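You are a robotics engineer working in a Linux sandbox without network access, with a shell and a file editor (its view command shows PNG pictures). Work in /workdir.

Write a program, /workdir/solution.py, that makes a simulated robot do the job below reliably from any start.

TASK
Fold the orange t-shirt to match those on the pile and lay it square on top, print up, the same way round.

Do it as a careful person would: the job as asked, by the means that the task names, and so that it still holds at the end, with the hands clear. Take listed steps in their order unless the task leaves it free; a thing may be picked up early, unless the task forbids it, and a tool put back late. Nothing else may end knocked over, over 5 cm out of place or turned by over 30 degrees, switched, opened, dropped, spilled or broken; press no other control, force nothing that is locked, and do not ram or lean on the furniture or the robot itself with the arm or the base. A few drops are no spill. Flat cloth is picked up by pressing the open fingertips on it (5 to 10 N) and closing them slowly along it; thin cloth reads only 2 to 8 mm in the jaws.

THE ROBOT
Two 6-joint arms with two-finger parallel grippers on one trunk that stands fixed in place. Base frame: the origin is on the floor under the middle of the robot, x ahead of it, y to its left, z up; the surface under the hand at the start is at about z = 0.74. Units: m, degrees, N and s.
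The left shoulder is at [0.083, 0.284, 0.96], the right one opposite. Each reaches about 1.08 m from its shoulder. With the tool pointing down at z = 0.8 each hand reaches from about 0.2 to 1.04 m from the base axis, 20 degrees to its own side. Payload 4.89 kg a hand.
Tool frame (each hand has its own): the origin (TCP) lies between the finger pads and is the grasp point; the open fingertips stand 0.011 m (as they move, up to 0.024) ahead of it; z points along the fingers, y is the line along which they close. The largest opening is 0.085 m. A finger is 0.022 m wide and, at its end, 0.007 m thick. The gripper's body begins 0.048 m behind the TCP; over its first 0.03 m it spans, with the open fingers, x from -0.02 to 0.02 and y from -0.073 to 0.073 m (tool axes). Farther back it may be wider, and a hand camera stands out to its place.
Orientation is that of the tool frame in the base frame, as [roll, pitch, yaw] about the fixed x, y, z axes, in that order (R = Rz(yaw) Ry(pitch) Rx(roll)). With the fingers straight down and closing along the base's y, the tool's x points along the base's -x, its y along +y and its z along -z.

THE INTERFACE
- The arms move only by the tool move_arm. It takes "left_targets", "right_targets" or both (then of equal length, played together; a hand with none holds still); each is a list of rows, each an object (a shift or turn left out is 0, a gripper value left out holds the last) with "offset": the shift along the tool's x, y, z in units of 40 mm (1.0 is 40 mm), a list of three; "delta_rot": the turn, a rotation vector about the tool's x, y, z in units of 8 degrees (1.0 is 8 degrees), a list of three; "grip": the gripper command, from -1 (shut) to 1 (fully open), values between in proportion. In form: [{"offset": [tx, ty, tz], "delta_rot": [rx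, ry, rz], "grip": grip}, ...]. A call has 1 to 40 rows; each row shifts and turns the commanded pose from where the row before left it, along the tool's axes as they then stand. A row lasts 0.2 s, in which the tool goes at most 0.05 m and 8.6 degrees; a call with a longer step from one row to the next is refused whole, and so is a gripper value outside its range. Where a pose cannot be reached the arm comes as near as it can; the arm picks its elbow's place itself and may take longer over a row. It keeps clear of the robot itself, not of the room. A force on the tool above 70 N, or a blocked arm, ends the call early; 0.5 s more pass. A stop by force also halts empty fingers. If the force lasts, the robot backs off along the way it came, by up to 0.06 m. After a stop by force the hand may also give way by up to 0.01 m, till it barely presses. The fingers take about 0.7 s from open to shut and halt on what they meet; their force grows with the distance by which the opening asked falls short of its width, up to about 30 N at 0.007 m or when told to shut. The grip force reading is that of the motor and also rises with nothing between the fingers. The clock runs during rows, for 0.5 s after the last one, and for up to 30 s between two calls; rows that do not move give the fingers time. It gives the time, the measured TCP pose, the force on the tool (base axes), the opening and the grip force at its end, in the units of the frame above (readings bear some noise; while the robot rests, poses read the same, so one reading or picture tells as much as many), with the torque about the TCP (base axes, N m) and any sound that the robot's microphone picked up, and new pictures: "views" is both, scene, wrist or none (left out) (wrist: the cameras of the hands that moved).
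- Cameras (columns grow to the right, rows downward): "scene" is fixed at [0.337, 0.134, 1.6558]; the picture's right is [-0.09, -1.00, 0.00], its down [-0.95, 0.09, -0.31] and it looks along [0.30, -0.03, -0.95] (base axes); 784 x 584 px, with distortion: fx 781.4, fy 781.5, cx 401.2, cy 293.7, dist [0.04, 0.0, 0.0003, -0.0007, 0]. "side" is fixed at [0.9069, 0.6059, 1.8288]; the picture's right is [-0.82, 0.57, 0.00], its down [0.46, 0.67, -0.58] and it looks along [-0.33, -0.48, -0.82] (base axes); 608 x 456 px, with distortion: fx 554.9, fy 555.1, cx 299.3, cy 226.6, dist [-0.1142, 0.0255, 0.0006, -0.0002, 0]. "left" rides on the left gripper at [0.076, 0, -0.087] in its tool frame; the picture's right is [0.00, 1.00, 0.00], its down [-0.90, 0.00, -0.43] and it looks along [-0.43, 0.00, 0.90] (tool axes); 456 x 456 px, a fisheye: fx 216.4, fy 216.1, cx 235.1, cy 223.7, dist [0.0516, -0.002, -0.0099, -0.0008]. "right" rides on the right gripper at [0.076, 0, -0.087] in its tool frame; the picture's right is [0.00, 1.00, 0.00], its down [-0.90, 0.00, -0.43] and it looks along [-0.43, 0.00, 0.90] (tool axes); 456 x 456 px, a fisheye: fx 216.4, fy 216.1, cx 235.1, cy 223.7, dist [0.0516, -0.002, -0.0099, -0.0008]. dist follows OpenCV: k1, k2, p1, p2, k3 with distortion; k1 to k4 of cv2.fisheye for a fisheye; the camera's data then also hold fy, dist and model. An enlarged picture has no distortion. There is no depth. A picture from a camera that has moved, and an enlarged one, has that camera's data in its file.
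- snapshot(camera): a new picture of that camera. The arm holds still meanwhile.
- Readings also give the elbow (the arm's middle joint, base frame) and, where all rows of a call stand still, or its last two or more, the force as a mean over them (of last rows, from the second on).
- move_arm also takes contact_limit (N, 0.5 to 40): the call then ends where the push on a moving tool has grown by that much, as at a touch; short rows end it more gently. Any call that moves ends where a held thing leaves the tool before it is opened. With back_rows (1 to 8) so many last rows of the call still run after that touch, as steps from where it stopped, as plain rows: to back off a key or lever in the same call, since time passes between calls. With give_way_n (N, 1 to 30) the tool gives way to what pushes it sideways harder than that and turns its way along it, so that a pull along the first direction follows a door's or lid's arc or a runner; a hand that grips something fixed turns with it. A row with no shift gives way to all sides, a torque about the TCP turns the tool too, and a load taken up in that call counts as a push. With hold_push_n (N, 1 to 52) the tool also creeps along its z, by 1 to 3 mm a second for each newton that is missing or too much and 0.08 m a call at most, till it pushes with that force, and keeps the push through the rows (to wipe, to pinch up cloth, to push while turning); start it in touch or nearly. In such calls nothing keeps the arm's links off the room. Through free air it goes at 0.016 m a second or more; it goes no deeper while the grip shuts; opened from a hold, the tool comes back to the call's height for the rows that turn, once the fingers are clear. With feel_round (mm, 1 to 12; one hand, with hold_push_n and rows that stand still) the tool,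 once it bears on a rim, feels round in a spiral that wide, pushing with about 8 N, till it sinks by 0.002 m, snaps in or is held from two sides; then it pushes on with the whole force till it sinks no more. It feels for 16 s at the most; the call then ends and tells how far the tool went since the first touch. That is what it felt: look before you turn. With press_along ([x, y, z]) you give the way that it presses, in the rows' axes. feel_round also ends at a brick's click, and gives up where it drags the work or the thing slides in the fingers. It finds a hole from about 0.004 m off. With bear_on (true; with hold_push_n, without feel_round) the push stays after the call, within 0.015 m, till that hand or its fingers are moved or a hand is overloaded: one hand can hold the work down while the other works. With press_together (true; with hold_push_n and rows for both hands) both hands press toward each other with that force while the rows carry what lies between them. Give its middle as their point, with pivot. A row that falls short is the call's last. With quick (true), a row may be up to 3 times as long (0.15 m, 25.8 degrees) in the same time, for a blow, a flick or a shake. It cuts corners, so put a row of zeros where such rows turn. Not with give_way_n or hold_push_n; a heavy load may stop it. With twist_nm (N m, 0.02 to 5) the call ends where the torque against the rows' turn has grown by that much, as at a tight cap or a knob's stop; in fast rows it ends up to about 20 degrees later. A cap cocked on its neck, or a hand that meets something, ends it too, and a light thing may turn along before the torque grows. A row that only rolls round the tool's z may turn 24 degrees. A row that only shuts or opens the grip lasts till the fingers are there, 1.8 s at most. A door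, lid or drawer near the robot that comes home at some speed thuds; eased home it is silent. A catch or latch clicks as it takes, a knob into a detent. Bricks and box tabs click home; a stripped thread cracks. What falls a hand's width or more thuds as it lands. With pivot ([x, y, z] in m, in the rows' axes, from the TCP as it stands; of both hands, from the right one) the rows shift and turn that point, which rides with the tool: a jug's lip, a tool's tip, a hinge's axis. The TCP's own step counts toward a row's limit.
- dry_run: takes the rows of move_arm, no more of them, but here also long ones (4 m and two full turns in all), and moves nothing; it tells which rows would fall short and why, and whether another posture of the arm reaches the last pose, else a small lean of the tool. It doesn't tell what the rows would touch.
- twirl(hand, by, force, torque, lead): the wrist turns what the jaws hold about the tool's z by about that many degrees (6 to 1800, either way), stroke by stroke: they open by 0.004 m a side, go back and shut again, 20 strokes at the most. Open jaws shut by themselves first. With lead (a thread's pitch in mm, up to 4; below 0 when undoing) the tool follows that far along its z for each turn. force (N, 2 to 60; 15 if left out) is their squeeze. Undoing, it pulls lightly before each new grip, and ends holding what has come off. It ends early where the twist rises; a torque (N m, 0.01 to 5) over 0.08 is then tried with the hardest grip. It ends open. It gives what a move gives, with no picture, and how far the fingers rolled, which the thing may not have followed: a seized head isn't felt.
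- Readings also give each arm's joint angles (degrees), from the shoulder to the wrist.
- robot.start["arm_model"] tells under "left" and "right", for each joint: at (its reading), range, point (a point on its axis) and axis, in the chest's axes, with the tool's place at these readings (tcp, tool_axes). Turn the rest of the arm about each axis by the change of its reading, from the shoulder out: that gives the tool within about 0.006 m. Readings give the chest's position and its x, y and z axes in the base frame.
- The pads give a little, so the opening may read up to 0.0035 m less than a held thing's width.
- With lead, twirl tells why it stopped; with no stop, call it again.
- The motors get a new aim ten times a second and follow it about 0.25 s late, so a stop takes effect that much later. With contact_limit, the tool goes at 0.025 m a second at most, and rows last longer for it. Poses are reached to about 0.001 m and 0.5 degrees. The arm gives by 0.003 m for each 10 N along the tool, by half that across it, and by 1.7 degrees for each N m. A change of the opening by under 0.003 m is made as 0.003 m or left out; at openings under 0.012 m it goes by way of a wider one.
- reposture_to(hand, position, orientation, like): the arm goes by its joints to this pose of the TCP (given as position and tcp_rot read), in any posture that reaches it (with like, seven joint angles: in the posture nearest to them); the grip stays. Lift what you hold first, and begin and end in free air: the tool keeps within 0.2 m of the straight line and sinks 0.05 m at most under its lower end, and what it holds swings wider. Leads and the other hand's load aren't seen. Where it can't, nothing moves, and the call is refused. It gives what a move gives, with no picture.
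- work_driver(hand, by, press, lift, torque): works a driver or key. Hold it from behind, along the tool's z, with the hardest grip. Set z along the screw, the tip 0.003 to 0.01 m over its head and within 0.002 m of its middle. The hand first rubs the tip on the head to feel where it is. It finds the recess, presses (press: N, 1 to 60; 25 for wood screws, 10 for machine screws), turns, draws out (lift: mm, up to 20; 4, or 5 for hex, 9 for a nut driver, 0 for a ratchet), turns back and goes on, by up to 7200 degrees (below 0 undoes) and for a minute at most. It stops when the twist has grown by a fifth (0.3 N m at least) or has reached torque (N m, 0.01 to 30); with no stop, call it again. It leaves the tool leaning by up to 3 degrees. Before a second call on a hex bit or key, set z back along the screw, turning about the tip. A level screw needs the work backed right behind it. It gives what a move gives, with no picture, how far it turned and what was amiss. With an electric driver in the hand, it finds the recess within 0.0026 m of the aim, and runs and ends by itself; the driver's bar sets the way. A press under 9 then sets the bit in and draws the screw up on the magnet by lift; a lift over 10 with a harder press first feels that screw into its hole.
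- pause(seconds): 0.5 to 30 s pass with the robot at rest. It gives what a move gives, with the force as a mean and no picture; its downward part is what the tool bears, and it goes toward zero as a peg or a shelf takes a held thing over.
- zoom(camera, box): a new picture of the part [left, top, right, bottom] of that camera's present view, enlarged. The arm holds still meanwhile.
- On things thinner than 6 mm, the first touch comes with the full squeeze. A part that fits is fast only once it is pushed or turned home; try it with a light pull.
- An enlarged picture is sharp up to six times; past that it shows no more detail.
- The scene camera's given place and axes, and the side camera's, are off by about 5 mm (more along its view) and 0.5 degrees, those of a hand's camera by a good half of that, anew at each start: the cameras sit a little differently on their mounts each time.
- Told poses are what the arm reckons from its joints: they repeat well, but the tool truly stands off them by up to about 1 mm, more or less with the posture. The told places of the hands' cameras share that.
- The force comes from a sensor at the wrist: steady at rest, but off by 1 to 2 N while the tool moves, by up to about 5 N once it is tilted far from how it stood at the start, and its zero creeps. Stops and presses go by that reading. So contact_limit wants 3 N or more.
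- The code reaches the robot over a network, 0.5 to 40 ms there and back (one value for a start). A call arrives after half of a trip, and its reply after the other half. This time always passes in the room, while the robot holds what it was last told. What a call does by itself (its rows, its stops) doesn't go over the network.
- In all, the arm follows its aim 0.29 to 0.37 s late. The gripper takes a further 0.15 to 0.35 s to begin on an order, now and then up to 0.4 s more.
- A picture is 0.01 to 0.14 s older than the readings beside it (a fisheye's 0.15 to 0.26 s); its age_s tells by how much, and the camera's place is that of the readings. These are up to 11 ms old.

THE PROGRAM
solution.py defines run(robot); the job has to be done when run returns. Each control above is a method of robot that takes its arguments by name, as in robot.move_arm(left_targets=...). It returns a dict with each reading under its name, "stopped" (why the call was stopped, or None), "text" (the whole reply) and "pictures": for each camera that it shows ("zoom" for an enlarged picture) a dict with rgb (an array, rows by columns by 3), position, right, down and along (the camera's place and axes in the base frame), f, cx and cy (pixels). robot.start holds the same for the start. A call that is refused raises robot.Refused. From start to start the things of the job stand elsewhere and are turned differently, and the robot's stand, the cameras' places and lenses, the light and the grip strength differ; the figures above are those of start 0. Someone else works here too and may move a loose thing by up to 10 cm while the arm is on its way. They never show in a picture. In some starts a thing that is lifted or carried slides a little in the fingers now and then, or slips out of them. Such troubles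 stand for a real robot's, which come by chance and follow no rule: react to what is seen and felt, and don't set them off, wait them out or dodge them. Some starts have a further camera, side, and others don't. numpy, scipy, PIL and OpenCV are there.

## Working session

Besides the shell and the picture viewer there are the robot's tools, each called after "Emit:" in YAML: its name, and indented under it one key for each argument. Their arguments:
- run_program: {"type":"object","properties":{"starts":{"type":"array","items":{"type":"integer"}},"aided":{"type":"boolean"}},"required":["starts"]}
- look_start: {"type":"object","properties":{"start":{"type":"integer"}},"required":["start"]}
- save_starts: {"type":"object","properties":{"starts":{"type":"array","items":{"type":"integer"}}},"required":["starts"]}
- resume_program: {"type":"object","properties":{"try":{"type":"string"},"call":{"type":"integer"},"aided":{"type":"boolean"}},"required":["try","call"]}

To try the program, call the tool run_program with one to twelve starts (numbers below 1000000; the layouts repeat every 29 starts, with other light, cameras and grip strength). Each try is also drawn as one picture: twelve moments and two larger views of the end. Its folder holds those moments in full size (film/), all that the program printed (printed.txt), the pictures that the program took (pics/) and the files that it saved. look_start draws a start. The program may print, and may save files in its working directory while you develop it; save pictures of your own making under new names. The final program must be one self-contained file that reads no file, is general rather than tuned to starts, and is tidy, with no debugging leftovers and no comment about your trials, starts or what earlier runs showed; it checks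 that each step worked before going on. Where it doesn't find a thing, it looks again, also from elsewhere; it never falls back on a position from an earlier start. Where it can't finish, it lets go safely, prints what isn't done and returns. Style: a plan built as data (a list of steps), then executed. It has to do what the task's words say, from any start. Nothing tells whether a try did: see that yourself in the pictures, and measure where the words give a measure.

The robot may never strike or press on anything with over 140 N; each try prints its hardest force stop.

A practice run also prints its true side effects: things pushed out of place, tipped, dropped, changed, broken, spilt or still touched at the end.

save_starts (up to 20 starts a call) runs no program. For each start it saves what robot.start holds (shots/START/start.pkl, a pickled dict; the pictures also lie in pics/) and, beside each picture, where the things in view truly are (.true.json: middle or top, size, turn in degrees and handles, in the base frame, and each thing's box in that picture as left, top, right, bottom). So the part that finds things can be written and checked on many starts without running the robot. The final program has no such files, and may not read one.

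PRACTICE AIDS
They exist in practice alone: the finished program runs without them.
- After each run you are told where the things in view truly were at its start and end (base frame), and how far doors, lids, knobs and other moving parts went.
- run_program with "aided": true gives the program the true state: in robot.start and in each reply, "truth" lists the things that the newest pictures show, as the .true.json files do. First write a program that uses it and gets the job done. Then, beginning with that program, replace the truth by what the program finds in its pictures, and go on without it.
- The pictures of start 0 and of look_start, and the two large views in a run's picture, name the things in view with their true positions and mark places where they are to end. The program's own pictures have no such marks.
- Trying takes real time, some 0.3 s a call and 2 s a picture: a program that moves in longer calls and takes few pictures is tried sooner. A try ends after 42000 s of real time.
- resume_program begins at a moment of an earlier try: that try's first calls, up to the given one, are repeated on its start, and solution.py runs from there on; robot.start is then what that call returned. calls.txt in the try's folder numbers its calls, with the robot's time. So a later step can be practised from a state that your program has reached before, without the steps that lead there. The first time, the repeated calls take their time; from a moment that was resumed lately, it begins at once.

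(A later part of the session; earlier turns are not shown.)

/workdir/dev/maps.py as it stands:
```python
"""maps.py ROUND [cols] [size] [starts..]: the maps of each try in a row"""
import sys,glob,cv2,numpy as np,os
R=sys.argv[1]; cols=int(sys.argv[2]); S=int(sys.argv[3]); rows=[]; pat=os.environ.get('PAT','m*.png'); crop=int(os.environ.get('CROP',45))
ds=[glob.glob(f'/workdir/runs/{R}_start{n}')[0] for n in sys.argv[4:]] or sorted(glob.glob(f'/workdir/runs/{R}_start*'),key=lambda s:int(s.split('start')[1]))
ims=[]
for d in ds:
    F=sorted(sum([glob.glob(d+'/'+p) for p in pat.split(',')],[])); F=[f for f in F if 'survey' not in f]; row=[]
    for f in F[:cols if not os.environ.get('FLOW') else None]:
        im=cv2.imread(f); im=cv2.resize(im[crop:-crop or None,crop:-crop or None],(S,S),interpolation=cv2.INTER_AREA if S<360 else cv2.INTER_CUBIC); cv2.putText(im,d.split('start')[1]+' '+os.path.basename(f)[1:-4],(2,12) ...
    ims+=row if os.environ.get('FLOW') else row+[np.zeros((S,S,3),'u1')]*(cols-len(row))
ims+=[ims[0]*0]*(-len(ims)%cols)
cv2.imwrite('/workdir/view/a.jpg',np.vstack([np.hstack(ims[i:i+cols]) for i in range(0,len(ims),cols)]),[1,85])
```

```bash
cd /workdir; cat dev/cloth.py; cat dev/emu.py; nproc; free -g
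```

```text
"""Rough XPBD two-layer t-shirt. Coordinates are relative to ORG."""
import numpy as np, cv2
from scipy.spatial import Delaunay, cKDTree
from jit import jit, inline, CONST
ORG=np.array([0.6,0.0,0.74])
NECK=(0.053,0.0); SH=(0.147,0.045); ST=(0.267,0.122); SU=(0.208,0.213); AP=(0.169,0.190); HEM=(0.168,0.468)
def make_mesh(sp=0.013):
    def seg(a,b):
        n=max(1,round(np.hypot(a[0]-b[0],a[1]-b[1])/sp)); return [np.array(a)+(np.array(b)-np.array(a))*i/n for i in range(n)]
    m=lambda p:(-p[0],p[1]); panels=[]
    for face,depth in ((0,0.055),(1,0.010)):
        pts=[]; tag=[]
        def add(a,b,name,seam):
            for i,p in enumerate(seg(a,b)): pts.append(p); tag.append((name,i) if seam or i==0 else None)
        for a,b,nm,sm in [(NECK,SH,'a',1),(SH,ST,'b',1),(ST,SU,'c',0),(SU,AP,'d',1),(AP,HEM,'e',1),(HEM,m(HEM),'f',0),(m(HEM),m(AP),'g',1),(m(AP),m(SU),'h',1),(m(SU),m(ST),'i',0),(m(ST),m(SH),'j',1),(m(SH),m(NECK),'k',1)]: add(a,b,nm,sm)
        n=13 if face==0 else 8
        for i in range(n):
            t=np.pi*i/n
            pts.append(np.array([-NECK[0]*np.cos(t),depth*np.sin(t)]) if face==0 else np.array([-NECK[0]*(1-2*i/n),depth*np.sin(t)])); tag.append(('n',0) if i==0 else None)
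        poly=np.array(pts,'f4'); nb=len(pts); rng=np.random.default_rng(face)
        for r,v in enumerate(np.arange(0.003*face,0.47,sp*0.866)):
            for u in np.arange(-22,23)*sp+(r%2)*sp/2+face*sp/4:
                if cv2.pointPolygonTest(poly*1000,(float(u*1000),float(v*1000)),True)>sp*550: pts.append(np.array([u,v])+rng.normal(0,sp*.08,2)); tag.append(None)
        P=np.array(pts)
        for it in range(4):
            T=Delaunay(P).simplices
            cr=(P[T[:,1]]-P[T[:,0]]); c2=P[T[:,2]]-P[T[:,0]]; ar=np.abs(cr[:,0]*c2[:,1]-cr[:,1]*c2[:,0])
            T=T[[cv2.pointPolygonTest(poly*1000,tuple(map(float,c*1000)),False)>0 and a>1e-6 for c,a in zip(P[T].mean(1),ar)]]
            if it<2:
                S=np.zeros_like(P); n=np.zeros(len(P)); np.add.at(S,T.ravel(),np.repeat(P[T].mean(1),3,0)); np.add.at(n,T.ravel(),1); P[nb:]=0.6*P[nb:]+0.4*(S/np.maximum(n,1)[:,None])[nb:]
        panels.append((P,T if face==0 else T[:,::-1],tag))
    uv=[]; face=[]; ids={}; tris=[]; tf=[]
    for f,(P,T,tag) in enumerate(panels):
        ix=[]
        for p,t in zip(P,tag):
            if t in ids: ix.append(ids[t]); face[ids[t]]=0
            else:
                if t: ids[t]=len(uv)
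                ix.append(len(uv)); uv.append(p); face.append(1-2*f)
        tris.append(np.array(ix)[T]); tf+=[f]*len(T)
    return np.array(uv),np.array(face),np.vstack(tris).astype('i4'),np.array(tf)
def colour_order(idx,N):
    used=[set() for _ in range(N)]; col=[]
    for r in idx:
        c=0; u=set().union(*[used[i] for i in r])
        while c in u: c+=1
        col.append(c)
        for i in r: used[i].add(c)
    return np.argsort(col,kind='stable')
# P: 0 dt,1 h,2 mu self,3 mu table,4 alpha stretch,5 alpha squeeze,6 drag,7 damp, 8 margin, 9 horizon, 10 mu finger, 11 edge damping
@inline
def closest_pt(p,a,b,c):
    ab=b-a; ac=c-a; ap=p-a
    d1=dot(ab,ap); d2=dot(ac,ap); aa=dot(ab,ab); bb=dot(ab,ac); cc=dot(ac,ac)
    q=1.0/(aa*cc-bb*bb+1e-16); s=(cc*d1-bb*d2)*q; t=(aa*d2-bb*d1)*q
    if s<0.0:
        s=0.0; t=min(max(d2/cc,0.0),1.0)
    elif t<0.0:
        t=0.0; s=min(max(d1/aa,0.0),1.0)
    elif s+t>1.0:
        t=min(max((d2-d1-bb+aa)/(aa+cc-2.0*bb),0.0),1.0); s=1.0-t
    return s,t,ap-ab*s-ac*t
@inline
def closest_ee(a,b,c,d):
    u=b-a; v=d-c; r=a-c
    aa=dot(u,u); bb=dot(u,v); ee=dot(v,v); cc=dot(u,r); ff=dot(v,r)
    s=min(max((bb*ff-cc*ee)/(aa*ee-bb*bb+1e-13),0.0),1.0)
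    t=min(max((bb*s+ff)/ee,0.0),1.0)
    s=min(max((bb*t-cc)/aa,0.0),1.0)
    return s,t,r+u*s-v*t
@inline
def cell(p):
    g=floor(p*vec(50.0,50.0,50.0,0.0))
    return toint(X(g)),toint(Y(g)),toint(Z(g))
@jit
def build(x,idx,n,k,cen,start,items,keys,scen):
    for i in range(32770): sti(start,i,0)
    for i in range(n):
        p=ld(x,ldi(idx,i*k))+ld(x,ldi(idx,i*k+1))
        if k==3: p=(p+ld(x,ldi(idx,i*k+2)))*0.333333
        else: p=p*0.5
        st(cen,i,p); a,b,c=cell(p)
        h=((a&31)<<10)+((b&31)<<5)+((c+4)&31); sti(keys,i,h); sti(start,h+2,ldi(start,h+2)+1)
    for i in range(32769): sti(start,i+1,ldi(start,i+1)+ldi(start,i))
    for i in range(n):
        h=ldi(keys,i)+1; j=ldi(start,h); sti(items,j,i); st(scen,j,ld(cen,i)); sti(start,h,j+1)
    return 0
@jit
def broad_pt(x,N,T,ruv,tuv,start,items,scen,P,out,cap):
    R=ldf(P,1)+ldf(P,8); Q=R+0.0095; Q2=Q*Q; R2=R*R; n=0
    for i in range(N):
        p=ld(x,i); u=ld(ruv,i); a0,b0,c0=cell(p-Q); a1,b1,c1=cell(p+Q)
        for a in range(a0,a1+1):
            for b in range(b0,b1+1):
                for c in range(c0,c1+1):
                    h=((a&31)<<10)+((b&31)<<5)+((c+4)&31)
                    for j in range(ldi(start,h),ldi(start,h+1)):
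                        d=ld(scen,j)-p
                        if dot(d,d)>Q2: continue
                        t=ldi(items,j); d=ld(tuv,t)-u
                        if dot(d,d)<0.0003: continue
                        t=t*3; i1=ldi(T,t); i2=ldi(T,t+1); i3=ldi(T,t+2)
                        s1,s2,d=closest_pt(p,ld(x,i1),ld(x,i2),ld(x,i3))
                        if dot(d,d)<R2 and n<cap and i!=i1 and i!=i2 and i!=i3:
                            sti(out,n,i); sti(out,n+1,i1); sti(out,n+2,i2); sti(out,n+3,i3); n+=4
    return n
@jit
def broad_ee(x,N,E,euv,start,items,scen,P,out,cap):
    R=ldf(P,1)+ldf(P,8); Q=sqrt(R*R+0.00019); Q2=Q*Q; R2=R*R; n=0
    for k in range(N):
        p=ld(scen,k); i=ldi(items,k); u=ld(euv,i); a0,b0,c0=cell(p-Q); a1,b1,c1=cell(p+Q)
        i0=ldi(E,i+i); i1=ldi(E,i+i+1); pa=ld(x,i0); pb=ld(x,i1)
        for a in range(a0,a1+1):
            for b in range(b0,b1+1):
                for c in range(c0,c1+1):
                    h=((a&31)<<10)+((b&31)<<5)+((c+4)&31); lo=ldi(start,h)
                    if lo<=k: lo=k+1
                    for j in range(lo,ldi(start,h+1)):
                        d=ld(scen,j)-p
                        if dot(d,d)>Q2: continue
                        t=ldi(items,j); d=ld(euv,t)-u
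                        if dot(d,d)<0.0004: continue
                        i2=ldi(E,t+t); i3=ldi(E,t+t+1)
                        s1,s2,d=closest_ee(pa,pb,ld(x,i2),ld(x,i3))
                        if dot(d,d)<R2 and n<cap and i0!=i2 and i0!=i3 and i1!=i2 and i1!=i3:
                            sti(out,n,i0); sti(out,n+1,i1); sti(out,n+2,i2); sti(out,n+3,i3); n+=4
    return n
@inline
def emit(v,w,K,n,src,j,i0,i1,i2,i3,k,d,h,hor):
    l2=dot(d,d); q=rsqrt(l2+1e-14); nn=d*q
    rv=ld(v,i0)*X(k)+ld(v,i1)*Y(k)+ld(v,i2)*Z(k)+ld(v,i3)*W(k)
    if l2*q<h+0.0005+hor*(0.4*sqrt(dot(rv,rv))+max(-dot(rv,nn),0.0)) and n<900000:
        kw=k*(ldf(w,i0)*vec(1.0,0.0,0.0,0.0)+ldf(w,i1)*vec(0.0,1.0,0.0,0.0)+ldf(w,i2)*vec(0.0,0.0,1.0,0.0)+ldf(w,i3)*vec(0.0,0.0,0.0,1.0))
        st(K,n,ld(src,j>>2)); st(K,n+1,k); st(K,n+2,kw/(dot(kw,k)+0.05)); st(K,n+3,nn); n+=4
    return n
@jit
def narrow(x,v,w,P,K,A,B,na,nb):
    h=ldf(P,1); hor=ldf(P,9); n=0
    for j in range(0,na,4):
        i0=ldi(A,j); i1=ldi(A,j+1); i2=ldi(A,j+2); i3=ldi(A,j+3)
        s,t,d=closest_pt(ld(x,i0),ld(x,i1),ld(x,i2),ld(x,i3))
        k=vec(1.0,-1.0,0.0,0.0)+s*vec(0.0,1.0,-1.0,0.0)+t*vec(0.0,1.0,0.0,-1.0)
        n=emit(v,w,K,n,A,j,i0,i1,i2,i3,k,d,h,hor)
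    for j in range(0,nb,4):
        i0=ldi(B,j); i1=ldi(B,j+1); i2=ldi(B,j+2); i3=ldi(B,j+3)
        s,t,d=closest_ee(ld(x,i0),ld(x,i1),ld(x,i2),ld(x,i3))
        if min(min(s,t),1.0-max(s,t))<0.01: continue
        k=vec(1.0,0.0,-1.0,0.0)+s*vec(-1.0,1.0,0.0,0.0)+t*vec(0.0,0.0,1.0,-1.0)
        n=emit(v,w,K,n,B,j,i0,i1,i2,i3,k,d,h,hor)
    return n
@jit
def normals(x,N,T,nt,nr):
    for i in range(N): st(nr,i,0.0)
    for j in range(0,nt*3,3):
        a=ldi(T,j); b=ldi(T,j+1); c=ldi(T,j+2); p=ld(x,a); n=cross(ld(x,b)-p,ld(x,c)-p)
        st(nr,a,ld(nr,a)+n); st(nr,b,ld(nr,b)+n); st(nr,c,ld(nr,c)+n)
    for i in range(N):
        n=ld(nr,i); st(nr,i,n*rsqrt(dot(n,n)+1e-16))
    return 0
@jit
def predict(x,xp,v,nr,N,P):
    dt=ldf(P,0); g=vec(0.0,0.0,-9.81,0.0)*dt; cd=ldf(P,6)*dt; dm=1.0-ldf(P,7)*dt
    for i in range(N):
        p=ld(x,i); st(xp,i,p); n=ld(nr,i); u=ld(v,i); s=dot(u,n)
        u=(u-n*(s*min(cd*(abs(s)+0.2),0.5)))*dm+g
        st(x,i,p+u*dt)
    return 0
@jit
def edges(x,xp,w,E,L,ne,P):
    al=ldf(P,4); ac=ldf(P,5); ga=ldf(P,11)
    for j in range(ne):
        a=ldi(E,j+j); b=ldi(E,j+j+1); p=ld(x,a); q=ld(x,b); d=q-p; l=sqrt(dot(d,d)+1e-14); wa=ldf(w,a); wb=ldf(w,b)
        c=l-ldf(L,j); d=d*(c*rcp(l*(wa+wb+sel(c>0.0,al,ac))))
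        st(x,a,p+d*wa); st(x,b,q-d*wb)
    return 0
@jit
def bends(x,xp,w,B,K,nb,P):
    ga=ldf(P,11)
    for j in range(nb):
        k=ld(K,j); m=j*4; a=ldi(B,m); b=ldi(B,m+1); c=ldi(B,m+2); d=ldi(B,m+3)
        pa=ld(x,a); pb=ld(x,b); pc=ld(x,c); pd=ld(x,d); ka=X(k); kb=Y(k); kc=Z(k); kd=W(k)
        o=ld(xp,a); e=(pb-pa)*kb+(pc-pa)*kc+(pd-pa)*kd
        e=e+(e-(ld(xp,b)-o)*kb-(ld(xp,c)-o)*kc-(ld(xp,d)-o)*kd)*ga
        st(x,a,pa-e*(ka*ldf(w,a))); st(x,b,pb-e*(kb*ldf(w,b))); st(x,c,pc-e*(kc*ldf(w,c))); st(x,d,pd-e*(kd*ldf(w,d)))
    return 0
@jit
def contacts(x,xp,K,P,n):
    h=ldf(P,1); mu=ldf(P,2)
    for j in range(0,n,4):
        m=j*4; a=ldi(K,m); b=ldi(K,m+1); c=ldi(K,m+2); d=ldi(K,m+3); k=ld(K,j+1); nn=ld(K,j+3)
        pa=ld(x,a); pb=ld(x,b); pc=ld(x,c); pd=ld(x,d); kb=Y(k); kc=Z(k); kd=W(k)
        r=(pb-pa)*kb+(pc-pa)*kc+(pd-pa)*kd; lam=h-dot(r,nn)
        if lam>0.0:
            lam=min(lam,0.0003); o=ld(xp,a)
            t=r-(ld(xp,b)-o)*kb-(ld(xp,c)-o)*kc-(ld(xp,d)-o)*kd; t=t-nn*dot(t,nn)
            e=nn*lam-t*min(1.0,mu*lam*rsqrt(dot(t,t)+1e-20)); k=ld(K,j+2)
            st(x,a,pa+e*X(k)); st(x,b,pb+e*Y(k)); st(x,c,pc+e*Z(k)); st(x,d,pd+e*W(k))
    return 0
@jit
def boxes(x,xp,w,N,BX,P,nb):
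    # per box 8 rows: centre, 3 axes, half size, shift per substep, (mu, radius^2), spare
    for j in range(0,nb*8,8):
        sh=ld(BX,j+5); c=ld(BX,j)+sh; st(BX,j,c); ax=ld(BX,j+1); ay=ld(BX,j+2); az=ld(BX,j+3); hs=ld(BX,j+4); mu=X(ld(BX,j+6)); r2=Y(ld(BX,j+6))
        for i in range(N):
            p=ld(x,i); d=p-c
            if dot(d,d)>r2: continue
            u=dot(d,az); l=Z(hs)-abs(u)
            if l<0.0: continue
            n=az*sel(u>0.0,1.0,-1.0); u=dot(d,ax); m=X(hs)-abs(u)
            if m<0.0: continue
            if m<l:
                l=m; n=ax*sel(u>0.0,1.0,-1.0)
            u=dot(d,ay); m=Y(hs)-abs(u)
            if m<0.0 or ldf(w,i)<0.1: continue
            if m<l:
                l=m; n=ay*sel(u>0.0,1.0,-1.0)
            l=min(l,0.0005); t=p-ld(xp,i)-sh; t=t-n*dot(t,n)
            st(x,i,p+n*l-t*min(1.0,mu*l*rsqrt(dot(t,t)+1e-20)))
    return 0
@jit
def pins(x,I,G,F,n,mode):
    for j in range(n):
        i=ldi(I,j); g=ld(G,j+j)
        if mode==0:
            g=g+ld(G,j+j+1); st(G,j+j,g)
        else: st(F,j,ld(F,j)+ld(x,i)-g)
        st(x,i,g)
    return 0
@jit
def finish(x,xp,v,N,P):
    q=1.0/ldf(P,0)
    for i in range(N):
        u=(ld(x,i)-ld(xp,i))*q; st(v,i,u*min(1.0,4.0*rsqrt(dot(u,u)+1e-12)))
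    return 0
@jit
def spread(x,x0,N,out):
    s=0.0; m=0.0
    for i in range(N): s=s+ld(x,i)-ld(x0,i)
    s=s/tofloat(N)
    for i in range(N):
        d=ld(x,i)-ld(x0,i)-s; m=max(m,dot(d,d))
    st(out,0,sqrt(m)); return 0
def f4(a):
    o=np.zeros((len(a),4),'f4'); o[:,:a.shape[1]]=a; return o
class Cloth:
    def __init__(s,B=1e-5,mu=0.35,mut=0.4,h=0.002,dt=0.0005,drag=4.0,damp=0.3,squeeze=10.0,seam=0.3):
        s.uv,s.face,s.T,s.tf=uv,face,T,tf=make_mesh(); N=s.N=len(uv); s.dt=dt; s.mut=mut
        ed={}
        for t,f in zip(T,tf):
            for k in range(3): ed.setdefault(tuple(sorted((t[k],t[(k+1)%3]))),[]).append((t[(k+2)%3],f))
        E=np.array(list(ed),'i4'); s.E=E=np.ascontiguousarray(E[colour_order(E,N)]); s.L=np.linalg.norm(uv[E[:,0]]-uv[E[:,1]],axis=1).astype('f4')
        s.m=0.056/N; Bi=[]; Bk=[]
        cr=lambda a,b:abs(a[0]*b[1]-a[1]*b[0]); cot=lambda a,b:a@b/cr(a,b)
        for (a,b),o in ed.items():
            if len(o)!=2: continue
            c,d=o[0][0],o[1][0]; e0=uv[b]-uv[a]; e1=uv[c]-uv[a]; e2=uv[d]-uv[a]; e3=uv[c]-uv[b]; e4=uv[d]-uv[b]
            c1,c2,c3,c4=cot(e0,e1),cot(e0,e2),cot(-e0,e3),cot(-e0,e4); A=(cr(e0,e1)+cr(e0,e2))/2
            k=np.array([c3+c4,c1+c2,-c1-c3,-c2-c4])*np.sqrt(B*(1 if o[0][1]==o[1][1] else seam)/A*dt*dt/s.m)
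            Bi.append((a,b,c,d)); Bk.append(k/np.sqrt(1+5*k@k))
        o=colour_order(Bi,N); s.Bi=np.array(Bi,'i4')[o].copy(); s.Bk=np.array(Bk,'f4')[o].copy()
        s.P=np.array([dt,h,mu,mut,0.02,s.m/dt/dt/squeeze,drag,damp,0.005,0.004,0.8,4.0],'f4')
        s.x=f4(np.c_[uv[:,1]-0.23,uv[:,0],0.003+face*0.00125]); s.xp=s.x.copy(); s.v=s.x*0; s.nr=s.x*0; s.w=np.ones(N,'f4'); s.x0=s.x+9*np.random.rand(N,4).astype('f4')
        r=np.c_[uv,face*0.02]; s.ruv=f4(r); s.tuv=f4(r[T].mean(1)); s.euv=f4(r[E].mean(1))
        Z=lambda n,t='i4':np.zeros(n,t); M=len(E)
        s.start=Z(32800); s.items=Z(M); s.keys=Z(M); s.cen=Z((M,4),'f4'); s.scen=Z((M,4),'f4'); s.A=Z(1000000); s.Bc=Z(3000000); s.K=Z((900100,4),'f4'); s.o=Z(4,'f4')
        s.BX=Z((16,8,4),'f4'); s.I=Z(N); s.G=Z((N,2,4),'f4'); s.F=Z((N,4),'f4'); s.np=0; s.nb=0
        x,xp,v,w,P=s.x,s.xp,s.v,s.w,s.P
        s.k=[predict.bind(x,xp,v,s.nr,N,P),edges.bind(x,xp,w,s.E,s.L,M,P),bends.bind(x,xp,w,s.Bi,s.Bk,len(s.Bi),P),contacts.bind(x,xp,s.K,P),boxes.bind(x,xp,w,N,s.BX,P),finish.bind(x,xp,v,N,P),pins.bind(x,s.I,s.G,s.F),narrow.bind(x,v,w,P,s.K,s.A,s.Bc),spread.bind(x,s.x0,N,s.o)]
        near=lambda p:int(np.argmin(np.hypot(*(uv-p).T)+(face>0)*1e-4))
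        s.corners=[near((-HEM[0],HEM[1])),near(HEM),near((ST[0],ST[1])),near((-ST[0],ST[1]))]; s.neck=near((0,0.01)); s.stat=[0,0,0]
    def pts(s): return s.x[:,:3]+ORG
    def set_box(s,j,c,R,half,mu,c1=None,n=1):
        b=s.BX[j]; b[0,:3]=c-ORG; b[1:4,:3]=R.T; b[4,:3]=half; b[5,:3]=0 if c1 is None else (c1-c)/n; b[6,:2]=mu,np.dot(half,half)
    def set_pins(s,idx,target,n):
        s.np=k=len(idx); s.w[:]=1
        if k:
            s.I[:k]=idx; s.w[idx]=0.01; s.G[:k,0]=s.x[idx]; s.G[:k,1,:3]=(target-ORG-s.x[idx,:3])/n; s.F[:k]=0
    def advance(s,n):
        pr,ed,be,co,bo,fi,pi,na,sp=s.k; left=n; normals(s.x,s.N,s.T,len(s.T),s.nr)
        while left>0:
            vm=float(np.sqrt(np.einsum('ij,ij->i',s.v-s.v.mean(0),s.v-s.v.mean(0)).max())); k=min(left,int(np.clip(0.0025/(vm+1e-6)/s.dt,4,20))); s.P[9]=k*s.dt*1.3
            sp()
            if s.o[0]+vm*k*s.dt*0.5>0.004:
                build(s.x,s.T,len(s.T),3,s.cen,s.start,s.items,s.keys,s.scen); s.na=broad_pt(s.x,s.N,s.T,s.ruv,s.tuv,s.start,s.items,s.scen,s.P,s.A,len(s.A)-8)
                build(s.x,s.E,len(s.E),2,s.cen,s.start,s.items,s.keys,s.scen); s.ne=broad_ee(s.x,len(s.E),s.E,s.euv,s.start,s.items,s.scen,s.P,s.Bc,len(s.Bc)-8)
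                s.x0[:]=s.x; s.stat[0]+=1
            nc=na(s.na,s.ne); s.stat[1]+=1; s.stat[2]=nc//4
            for _ in range(k):
                pr()
                if s.np: pi(s.np,0)
                be(); ed(); co(nc); bo(s.nb)
                if s.np: pi(s.np,1)
                fi()
            left-=k
        return s.F[:s.np,:3]*(s.m*100/s.dt**2/n)
"""Offline stand-in for the robot: own cloth, own renderer."""
import sys; sys.path.insert(0,'/workdir/dev')
import numpy as np, cv2, pickle, copy, time, os
from scipy.spatial.transform import Rotation as Rot
import kin, render, lay
from cloth import *
HANDS=('left','right'); DT=0.01
EDGE={0:.396,1:.186,2:.499,3:.447,4:.34,5:.356,6:.19,7:.548,8:.448,9:.351,10:.496,11:.446,13:.19,14:.498,15:.497,16:.349,18:.445,19:.186,21:.244,22:.193,23:.19,24:.35,25:.502,26:.29,27:.2,28:.40}
def ext(w): return np.interp(w,[0,.02,.04,.06,.085],[.0242,.0243,.0228,.019,.011])
def Rz(a): return Rot.from_euler('z',a,degrees=True).as_matrix()
class Refused(Exception): pass
class Robot:
    Refused=Refused
    def __init__(s,n,seed=0,aided=False,params=None,heap=None,slip=0.0):
        s.rng=np.random.default_rng(seed*100+n); s.aided=aided; s.n=n; s.slip=slip
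        st=pickle.load(open(f'/workdir/shots/{n}/start.pkl','rb')); tee,pl,_=lay.layout(n); s.pl=pl
        pc=np.array(pl[-1]['centre']); hc=tee['centre']
        x0=EDGE.get(n,0.2 if pc[1]>0 else max(0.2,min(hc[0],pc[0])-0.24)); yc=pc[1]-np.sign(pc[1])*0.36
        s.tab=(x0,x0+.75,yc-.7,yc+.7); s.room=render.room(s.tab)
        s.params=params or {}; s.c=c=Cloth(**s.params)
        c.set_box(0,np.array([x0+.375,yc,.641]),np.eye(3),np.array([.375,.7,.1]),c.mut); c.set_box(2,np.array([.6,0,-.5]),np.eye(3),np.array([3,3,.5]),.5); c.nb=3
        s.put_pile(np.zeros(2))
        if heap is not None:
            X=np.load(f'/workdir/dev/heaps/{heap}.npy'); tip=X[c.corners[3]]; want=np.array(tee['own_corners'][3])-hc
            X=X@Rz(np.degrees(np.arctan2(want[1],want[0])-np.arctan2(tip[1],tip[0]))).T+[hc[0],hc[1],0]; c.x[:,:3]=X-ORG
        s.cam={k:{a:b for a,b in p.items() if a!='rgb'} for k,p in st['pictures'].items()}; s.size={k:p['rgb'].shape[1::-1] for k,p in st['pictures'].items()}
        s.err={k:(s.rng.normal(0,.0015,3),Rot.from_rotvec(s.rng.normal(0,.003,3)).as_matrix()) for k in s.cam}
        s.cmd={h:(np.array(st[h+'_position']),Rot.from_euler('xyz',st[h+'_tcp_rot'],degrees=True)) for h in HANDS}
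        s.p={h:s.cmd[h][0].copy() for h in HANDS}; s.R={h:s.cmd[h][1].as_matrix() for h in HANDS}
        s.w={h:.085 for h in HANDS}; s.wc=dict(s.w); s.held={h:None for h in HANDS}; s.closing={h:False for h in HANDS}; s.F={h:np.zeros(3) for h in HANDS}
        s.t=0; s.calm=99; s.calls=0; s.film=[]; s.warned=set(); s.awake=0; s.longest=0; s.notes=[]; s.filmdt=None; s.model=st['arm_model']
        s.start=s.reply(None,list(s.cam)); s.start['arm_model']=s.model
    def put_pile(s,d):
        for p in s.pl: p['centre']=[p['centre'][0]+d[0],p['centre'][1]+d[1],p['centre'][2]]
        p=s.pl[-1]; s.pilemesh=render.pile([(q['centre'],q['yaw']) for q in s.pl])
        s.c.set_box(1,np.array([*p['centre'][:2],.75]),Rz(p['yaw']),np.array([.106,.121,.053]),0.6)
    def warn(s,key,msg):
        if (key,s.calls) not in s.warned: s.warned.add((key,s.calls)); s.notes.append(msg); print(f'  !! call {s.calls} t={s.t:.1f} {msg}')
    def parts(s,own=None,arms=True):
        P=[render.shirt(s.c),s.room,s.pilemesh]
        for h in HANDS:
            P+=render.hand(s.p[h],s.R[h],s.w[h],ext(s.w[h]))
            if arms:
                caps=kin.ik(h,s.p[h],s.R[h])[2]
                for a,b,r in caps[:4] if h==own else caps[:6]+caps[8:]: P+=render.rod(a,b,r,'grey')
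        return P
    def camera(s,k):
        c=dict(s.cam[k])
        if k in HANDS:
            R=s.R[k]; c.update(position=s.p[k]+R@[.076,0,-.087],right=R@[0,1,0],down=R@[-.9038,0,-.4279],along=R@[-.4279,0,.9038])
        return c
    def shoot(s,k,c,size):
        d,E=s.err[k]; true={**c,'position':c['position']+d,**{a:E@c[a] for a in ('right','down','along')}}
        return {**c,'rgb':render.draw(true,size,s.parts(k),s.rng,len(s.c.T))}
    def truth(s):
        X=s.c.pts().astype(float)
        return [dict(name='orange t-shirt',centre=((X.min(0)+X.max(0))/2).round(3).tolist(),own_corners=X[s.c.corners].round(3).tolist(),neck=X[s.c.neck].round(3).tolist(),top_z=round(X[:,2].max(),3),lies_open=0)]+s.pl[::-1]
    def reply(s,stopped,cams=()):
        d=dict(stopped=stopped,text='',time=s.t,pictures={k:s.shoot(k,s.camera(k),s.size[k]) for k in cams})
        for h in HANDS:
            d[h+'_position']=s.p[h].round(4).tolist(); d[h+'_tcp_rot']=Rot.from_matrix(s.R[h]).as_euler('xyz',degrees=True).round(1).tolist()
            d[h+'_wrist_force']=s.F[h].round(1).tolist(); d[h+'_gripper_width']=round(s.w[h],4); d[h+'_grasp_force']=20.*(s.wc[h]<.003)
            d[h+'_joint angles']=np.insert(kin.ik(h,s.p[h],s.R[h])[0],2,0).round(1).tolist()
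        if s.aided: d['truth']=s.truth()
        return d
    def capture(s,h):
        X=s.c.pts().astype(float); R=s.R[h]; w=s.w[h]; tip=s.p[h]+R[:,2]*ext(w)
        y=R[:,1]*[1,1,0]; y/=np.linalg.norm(y); x=np.cross([0,0,1],y); d=X-tip; a=d@x; b=d@y
        m=(abs(a)<.013)&(abs(b)<w/2+.008)&(d[:,2]<.035)&(d[:,2]>-.012)
        if not m.any() or d[m,2].max()<-.006: return None
        under=[(m&(b*g>w/2-.005)).any() for g in (1,-1)]
        g=1 if under[0] else -1 if under[1] else np.sign(b[m].mean()); e=max(0.003,(b[m]*g).min()+.008)
        m&=abs(b)<max(.011,.35*w) if all(under) else b*g<e+max(.005,(w/2-e)*.7)
        if not m.any(): return None
        i=np.flatnonzero(m); zc=d[i,2].mean(); hgt=d[i,2]-zc; e=max(e,(b[i]*g).max()-.003) if not all(under) else e; r=e-b[i]*g
        if all(under): loc=lambda f:np.c_[a[i],b[i]*(1-.75*f),d[i,2]+f*(abs(b[i]).max()-.002-abs(b[i]))*.9]
        else: loc=lambda f:np.c_[a[i],g*(e*(1-f)-r*np.cos(1.3*f)+hgt*np.sin(1.3*f)),zc+hgt*np.cos(1.3*f)+np.maximum(r,0)*np.sin(1.3*f)]
        M=np.c_[x,y,[0,0,1]]; nl=len(i)/3
        return dict(i=i,w0=w,path=[(tip+loc(f)@M.T-s.p[h])@R for f in np.linspace(0,1,11)],f=0,gap=min(.009,.0012*max(2,nl)))
    def tick(s,target):
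        I=[]; G=[]; near=False
        for h in HANDS:
            if h in target: s.p[h],s.R[h]=target[h]
            if s.wc[h]<s.w[h]-1e-6:
                if s.wc[h]<.015 and not s.closing[h]: s.closing[h]=True; s.held[h]=s.capture(h)
                s.w[h]=max(s.wc[h],s.w[h]-.1*DT,s.held[h]['gap'] if s.held[h] else 0)
            elif s.wc[h]>s.w[h]+1e-6:
                s.w[h]=min(s.wc[h],s.w[h]+.1*DT)
                if s.w[h]>.016: s.held[h]=None; s.closing[h]=False
            H=s.held[h]
            if H and s.slip and s.p[h][2]>.85 and s.rng.random()<s.slip*DT: s.held[h]=H=None; s.slipped=h; print('  slip',h,round(s.t,1))
            if H:
                H['f']=f=max(H['f'],min(1,(H['w0']-s.w[h])/max(H['w0']-.013,.002))); k=min(int(f*10),9); q=f*10-k
                I.append(H['i']); G.append(s.p[h]+(H['path'][k]*(1-q)+H['path'][k+1]*q)@s.R[h].T)
        if I: s.calm=0
        if s.calm<30:
            s.c.set_pins(np.concatenate(I) if I else [],np.vstack(G) if I else None,20); F=s.c.advance(20); k=0; s.awake+=DT
            for h in HANDS:
                n=len(s.held[h]['i']) if s.held[h] else 0; s.F[h]=0.9*s.F[h]+0.1*F[k:k+n].sum(0); k+=n
            s.calm=s.calm+(1 if np.percentile(abs(s.c.v),98)<.02 else .15)
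        else:
            s.c.v[:]=0
            for h in HANDS: s.F[h]*=0
        s.t+=DT
        if s.filmdt and int(s.t/s.filmdt)!=int((s.t-DT)/s.filmdt) and s.calm<30: s.frame()
    def check(s):
        C={}
        for h in HANDS:
            q,ex,C[h]=kin.ik(h,s.p[h],s.R[h])
            if ex>0.001: s.warn(h+'reach',f'{h} out of reach by {ex:.3f} at {s.p[h].round(2)}')
            if q[2]>164 or not -66<q[3]<273 or abs(q[5])>175 or not 12<q[4]<168: s.warn(h+'joint',f'{h} joint limit {q.round()}')
            for j,(a,b,r) in enumerate(C[h]):
                for e in (a,b):
                    p=s.pl[-1]; l=(e-p['centre'])@Rz(p['yaw']); floor=.802 if abs(l[0])<.1075+r*.7 and abs(l[1])<.122+r*.7 else .74
                    if j>1 and e[2]-r<floor-(.008 if j==7 else 0): s.warn(h+'low',f'{h} part {j} touches {"pile" if floor>.75 else "table"}')
        if np.linalg.norm(s.p['left']-s.p['right'])<.55:
            g=kin.gap(C['left'][2:],C['right'][2:])
            if g[0]<.01: s.warn('gap',f'arms {g[0]:.3f} apart, parts {g[1]+2},{g[2]+2}')
    def move_arm(s,left_targets=None,right_targets=None,views=None,quick=False,contact_limit=None,**kw):
        assert not kw,kw
        rows={h:r for h,r in zip(HANDS,(left_targets,right_targets)) if r}; N=len(next(iter(rows.values()))); s.calls+=1; a0=s.awake
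        if not all(len(r)==N for r in rows.values()) or N>40: raise Refused('rows')
        path={h:[] for h in rows}; grips={h:[] for h in rows}; cur={h:s.cmd[h] for h in rows}; w={h:s.wc[h] for h in rows}; m=3 if quick else 1
        for k in range(N):
            n=20
            for h in rows:
                x=rows[h][k]; o=np.array(x.get('offset',[0,0,0]))*.04; t=np.array(x.get('delta_rot',[0,0,0]))*8.
                if np.linalg.norm(o)>.05*m or (np.linalg.norm(t)>8.6*m and not (abs(t[:2]).max()+abs(o).max()<1e-6 and abs(t[2])<=24)) or abs(x.get('grip',0))>1: raise Refused(f'row too long {o} {t}')
                if contact_limit: n=max(n,int(np.linalg.norm(o)/.025/DT))
                if 'grip' in x and abs(o).max()+abs(t).max()<1e-6 and abs((x['grip']+1)*.0425-w[h])>.003: n=max(n,int((abs((x['grip']+1)*.0425-w[h])/.1+.3)/DT))
            for h in rows:
                x=rows[h][k]; o=np.array(x.get('offset',[0,0,0]))*.04; t=np.radians(np.array(x.get('delta_rot',[0,0,0]))*8.); p,r=cur[h]; f=np.arange(1,n+1)[:,None]/n
                if 'grip' in x: w[h]=(x['grip']+1)*.0425
                path[h].append(np.c_[p+f*r.apply(o),(r*Rot.from_rotvec(f*t)).as_matrix().reshape(n,9)]); grips[h]+=[w[h]]*n; cur[h]=(p+r.apply(o),r*Rot.from_rotvec(t))
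        ker=np.convolve(np.ones(20),np.exp(-np.arange(28)/7.)); ker=np.r_[np.zeros(3),ker/ker.sum()]; S={}
        for h in rows:
            A=np.vstack(path[h]); first=np.r_[s.cmd[h][0],s.cmd[h][1].as_matrix().ravel()]; path[h]=A; A=np.vstack([np.tile(first,(len(ker)-1,1)),A,np.tile(A[-1],(50,1))])
            A=np.stack([np.convolve(A[:,j],ker,'valid') for j in range(12)],1); S[h]=(A[:,:3],Rot.from_matrix(A[:,3:].reshape(-1,3,3)).as_matrix())
        stopped=None; F0={h:s.F[h].copy() for h in rows}; s.slipped=None
        for i in range(len(A)):
            for h in rows:
                if i>=25: s.wc[h]=grips[h][min(i-25,len(grips[h])-1)]
            s.tick({h:(S[h][0][i],S[h][1][i]) for h in rows})
            if i%10==0: s.check()
            if contact_limit and any(np.linalg.norm(s.F[h]-F0[h])>contact_limit for h in rows): stopped='stopped: the force on the tool changed by as much as was asked'
            if contact_limit and any((s.p[h]+s.R[h][:,2]*ext(s.w[h]))[2]<.7385 for h in rows): stopped='stopped: the force on the tool changed by as much as was asked'
            if s.slipped: stopped=f'stopped ({s.slipped} hand): the held thing left the tool'
            if stopped:
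                cur={h:(s.p[h].copy(),Rot.from_matrix(s.R[h])) for h in rows}
                for _ in range(50): s.tick({})
                break
        s.cmd.update(cur)
        if s.awake-a0>7: s.warn('long',f'{s.awake-a0:.1f} s of cloth in one call')
        if s.awake>a0 and not s.filmdt: s.frame()
        return s.reply(stopped,{None:[],'none':[],'scene':['scene'],'wrist':list(rows),'both':['scene']+list(rows)}[views])
    def pause(s,seconds):
        for _ in range(int(seconds/DT)): s.tick({})
        return s.reply(None)
    def snapshot(s,camera): return s.reply(None,[camera])
    def zoom(s,camera,box):
        c=s.camera(camera); l,t,r,b=box; k=456/max(r-l,b-t); c={a:v for a,v in c.items() if a not in ('dist','model','fy')}
        c.update(f=c['f']*k,cx=(c['cx']-l)*k,cy=(c['cy']-t)*k); d=s.reply(None); d['pictures']={'zoom':s.shoot(camera,c,(456,456))}; return d
    def frame(s,tag=''):
        X=s.c.pts(); c=(X.min(0)+X.max(0))/2; high=X[:,2].max()>.9
        cam=render.lookat(c+([.9,.55,.45] if high else [-.12,0,1.1]),c,[0,0,1] if high else [1,0,0],380 if high else 420,(300,260))
        im=render.draw(cam,(300,260),s.parts(arms=False),None,len(s.c.T)).copy(); cv2.putText(im,f'{s.calls} {s.t:.1f} {tag}',(3,14),0,.45,(255,255,0),1); s.film.append(im)
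    def sheet(s,path,cols=6,sel=None):
        F=s.film if sel is None else s.film[sel]; F=F+[F[0]*0]*(-len(F)%cols)
        cv2.imwrite(path,np.vstack([np.hstack(F[i:i+cols]) for i in range(0,len(F),cols)])[...,::-1],[1,80])
def make_heap(seed):
    rng=np.random.default_rng(seed); c=Cloth(); c.set_box(0,np.array([.6,0,.641]),np.eye(3),np.array([.9,.9,.1]),.5); c.nb=1
    q=[rng.uniform(-.15,.15),rng.uniform(.05,.42)]; idx=np.flatnonzero(np.hypot(*(c.uv-q).T)<.014); P0=c.pts()[idx]; m=P0.mean(0); ph=rng.uniform(0,6,2)
    for i in range(330):
        t=i*DT; z=np.interp(t,[0,1.2,1.6,3.3],[0,.55,.55,.07]); a=np.interp(t,[1.6,3.3],[0,rng.uniform(0,1)*0+150*(-1)**seed])
        c.set_pins(idx,m+(P0-m)@Rz(a).T+[.03*np.sin(4*t+ph[0])*min(t,1),.03*np.sin(3*t+ph[1])*min(t,1),z],20); c.advance(20)
    c.set_pins([],None,20)
    for i in range(120): c.advance(20)
    X=c.pts().astype(float); X[:,:2]-=(X[:,:2].min(0)+X[:,:2].max(0))/2; os.makedirs('/workdir/dev/heaps',exist_ok=True); np.save(f'/workdir/dev/heaps/{seed}.npy',X)
    return X,c
if __name__=='__main__':
    for k in sys.argv[1:]:
        X,c=make_heap(int(k)); print(k,np.ptp(X,axis=0).round(3),[(round(np.hypot(*X[i,:2]),3),round(X[i,2],3)) for i in c.corners],np.hypot(*X[:,:2].T).max().round(3))
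2
               total        used        free      shared  buff/cache   available
Mem:               3           0           3           0           0           3
Swap:              0           0           0
```

```bash
cd /workdir; python3 dev/maps.py 009 7 230 5 6 19 28 4 9 24
```

```text
(no output)
```

View /workdir/view/a.jpg

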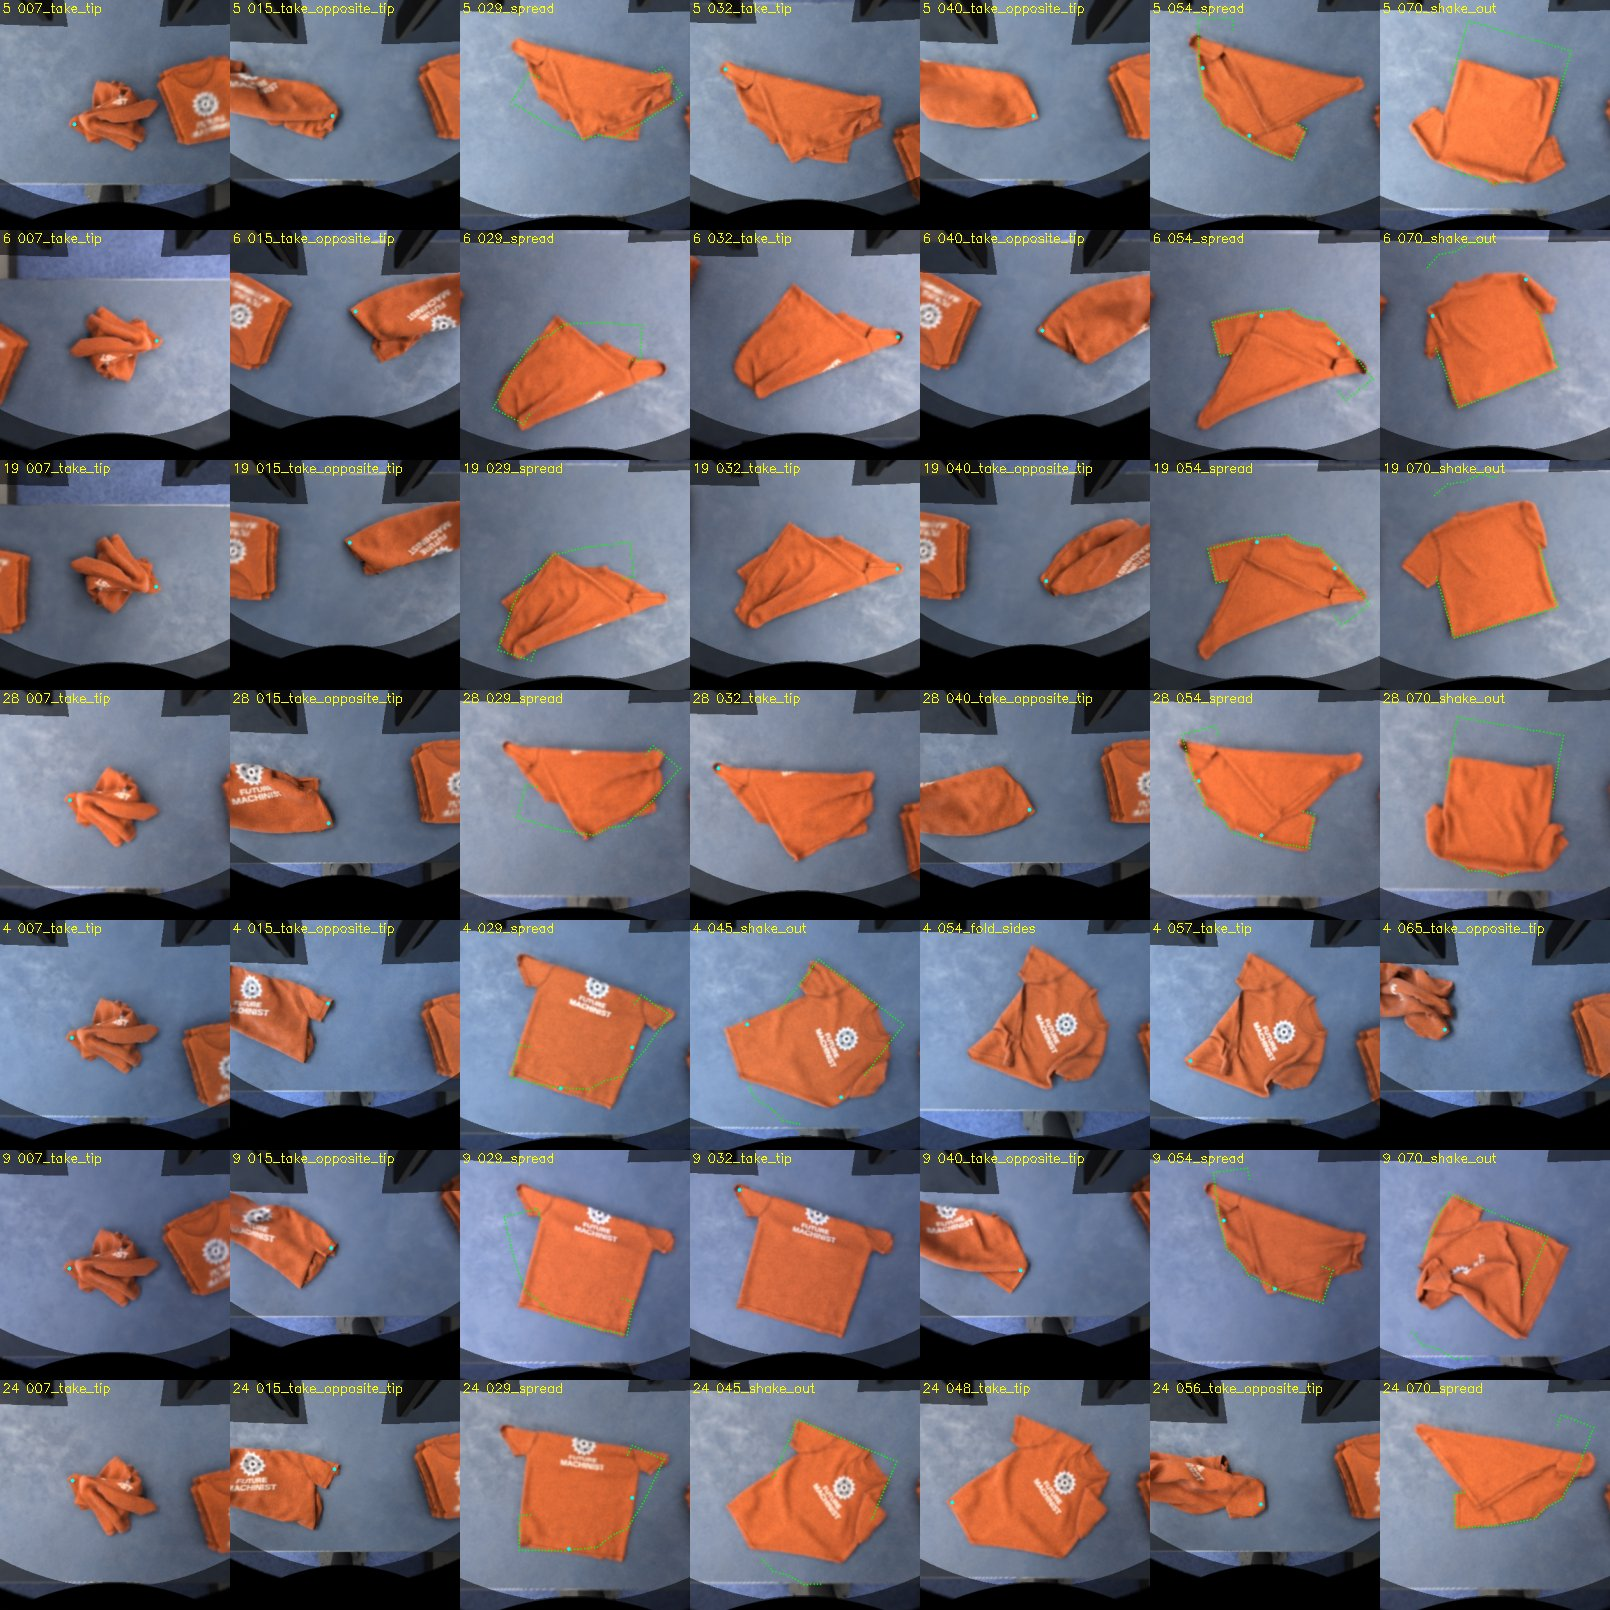

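```bash
cd /workdir; cat dev/sheet.py; for n in 5 6 19 28 4 9 24; do echo $n $(ls runs/009_start$n/pics | grep side.png | tr '\n' ' '); done; python3 - <<'E'
import cv2,numpy as np,glob
F=[f'/workdir/runs/009_start5/pics/{k}.png' for k in ('011_scene','012_scene','013_scene','014_scene','021_side','023_side','062_side','064_side')]
ims=[]
for f in F:
    im=cv2.imread(f)
    if im is None: print('no',f); continue
    ims.append(cv2.resize(im,(480,360)))
ims+=[ims[0]*0]*(-len(ims)%4)
cv2.imwrite('/workdir/view/a.jpg',np.vstack([np.hstack(ims[i:i+4]) for i in range(0,len(ims),4)]))
E
```

```text
import sys,glob,cv2,numpy as np,os
sys.path.insert(0,'/workdir/dev')
def sheet(files,out,cols=5,w=380,h=290):
    ims=[]
    for f in files:
        im=cv2.imread(f); s=min(w/im.shape[1],h/im.shape[0]); im=cv2.resize(im,None,fx=s,fy=s,interpolation=cv2.INTER_AREA)
        o=np.zeros((h,w,3),'u1'); o[:im.shape[0],:im.shape[1]]=im[:h,:w]
        t=f.split('/'); cv2.putText(o,[x for x in t if 'start' in x][-1].split('start')[-1]+' '+t[-1][:-4],(3,16),0,.55,(0,255,255),2); ims.append(o)
    while len(ims)%cols: ims.append(ims[0]*0)
    cv2.imwrite(out,np.vstack([np.hstack(ims[i:i+cols]) for i in range(0,len(ims),cols)]),[1,85])
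if __name__=='__main__':
    fs=[]
    for p in sys.argv[2:]: fs+=sorted(glob.glob(p))
    sheet(fs,'/workdir/view/a.jpg',int(sys.argv[1]))
5 000_side.png 021_side.png 023_side.png 025_side.png 027_side.png 029_side.png 047_side.png 049_side.png 051_side.png 053_side.png 055_side.png 059_side.png 061_side.png 063_side.png 065_side.png 067_side.png 069_side.png 071_side.png
6 000_side.png 021_side.png 023_side.png 025_side.png 027_side.png 029_side.png 047_side.png 049_side.png 051_side.png 053_side.png 055_side.png 059_side.png 061_side.png 063_side.png 065_side.png 067_side.png 069_side.png 071_side.png
19 000_side.png 021_side.png 023_side.png 025_side.png 027_side.png 029_side.png 047_side.png 049_side.png 051_side.png 053_side.png 055_side.png 059_side.png 061_side.png 063_side.png 065_side.png 067_side.png 069_side.png 071_side.png
28 000_side.png 021_side.png 023_side.png 025_side.png 027_side.png 029_side.png 047_side.png 049_side.png 051_side.png 053_side.png 055_side.png 059_side.png 061_side.png 063_side.png 065_side.png 067_side.png 069_side.png 071_side.png
4 000_side.png 021_side.png 023_side.png 025_side.png 027_side.png 029_side.png 033_side.png 035_side.png 037_side.png 039_side.png 041_side.png 043_side.png 045_side.png
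9 000_side.png 021_side.png 023_side.png 025_side.png 027_side.png 029_side.png 047_side.png 049_side.png 051_side.png 053_side.png 055_side.png 059_side.png 061_side.png 063_side.png 065_side.png 067_side.png 069_side.png 071_side.png
24 000_side.png 021_side.png 023_side.png 025_side.png 027_side.png 029_side.png 033_side.png 035_side.png 037_side.png 039_side.png 041_side.png 043_side.png 045_side.png 063_side.png 065_side.png 067_side.png 069_side.png 071_side.png
no /workdir/runs/009_start5/pics/062_side.png
no /workdir/runs/009_start5/pics/064_side.png[ WARN:0@0.106] global loadsave.cpp:275 findDecoder imread_('/workdir/runs/009_start5/pics/062_side.png'): can't open/read file: check file path/integrity
[ WARN:0@0.107] global loadsave.cpp:275 findDecoder imread_('/workdir/runs/009_start5/pics/064_side.png'): can't open/read file: check file path/integrity
```

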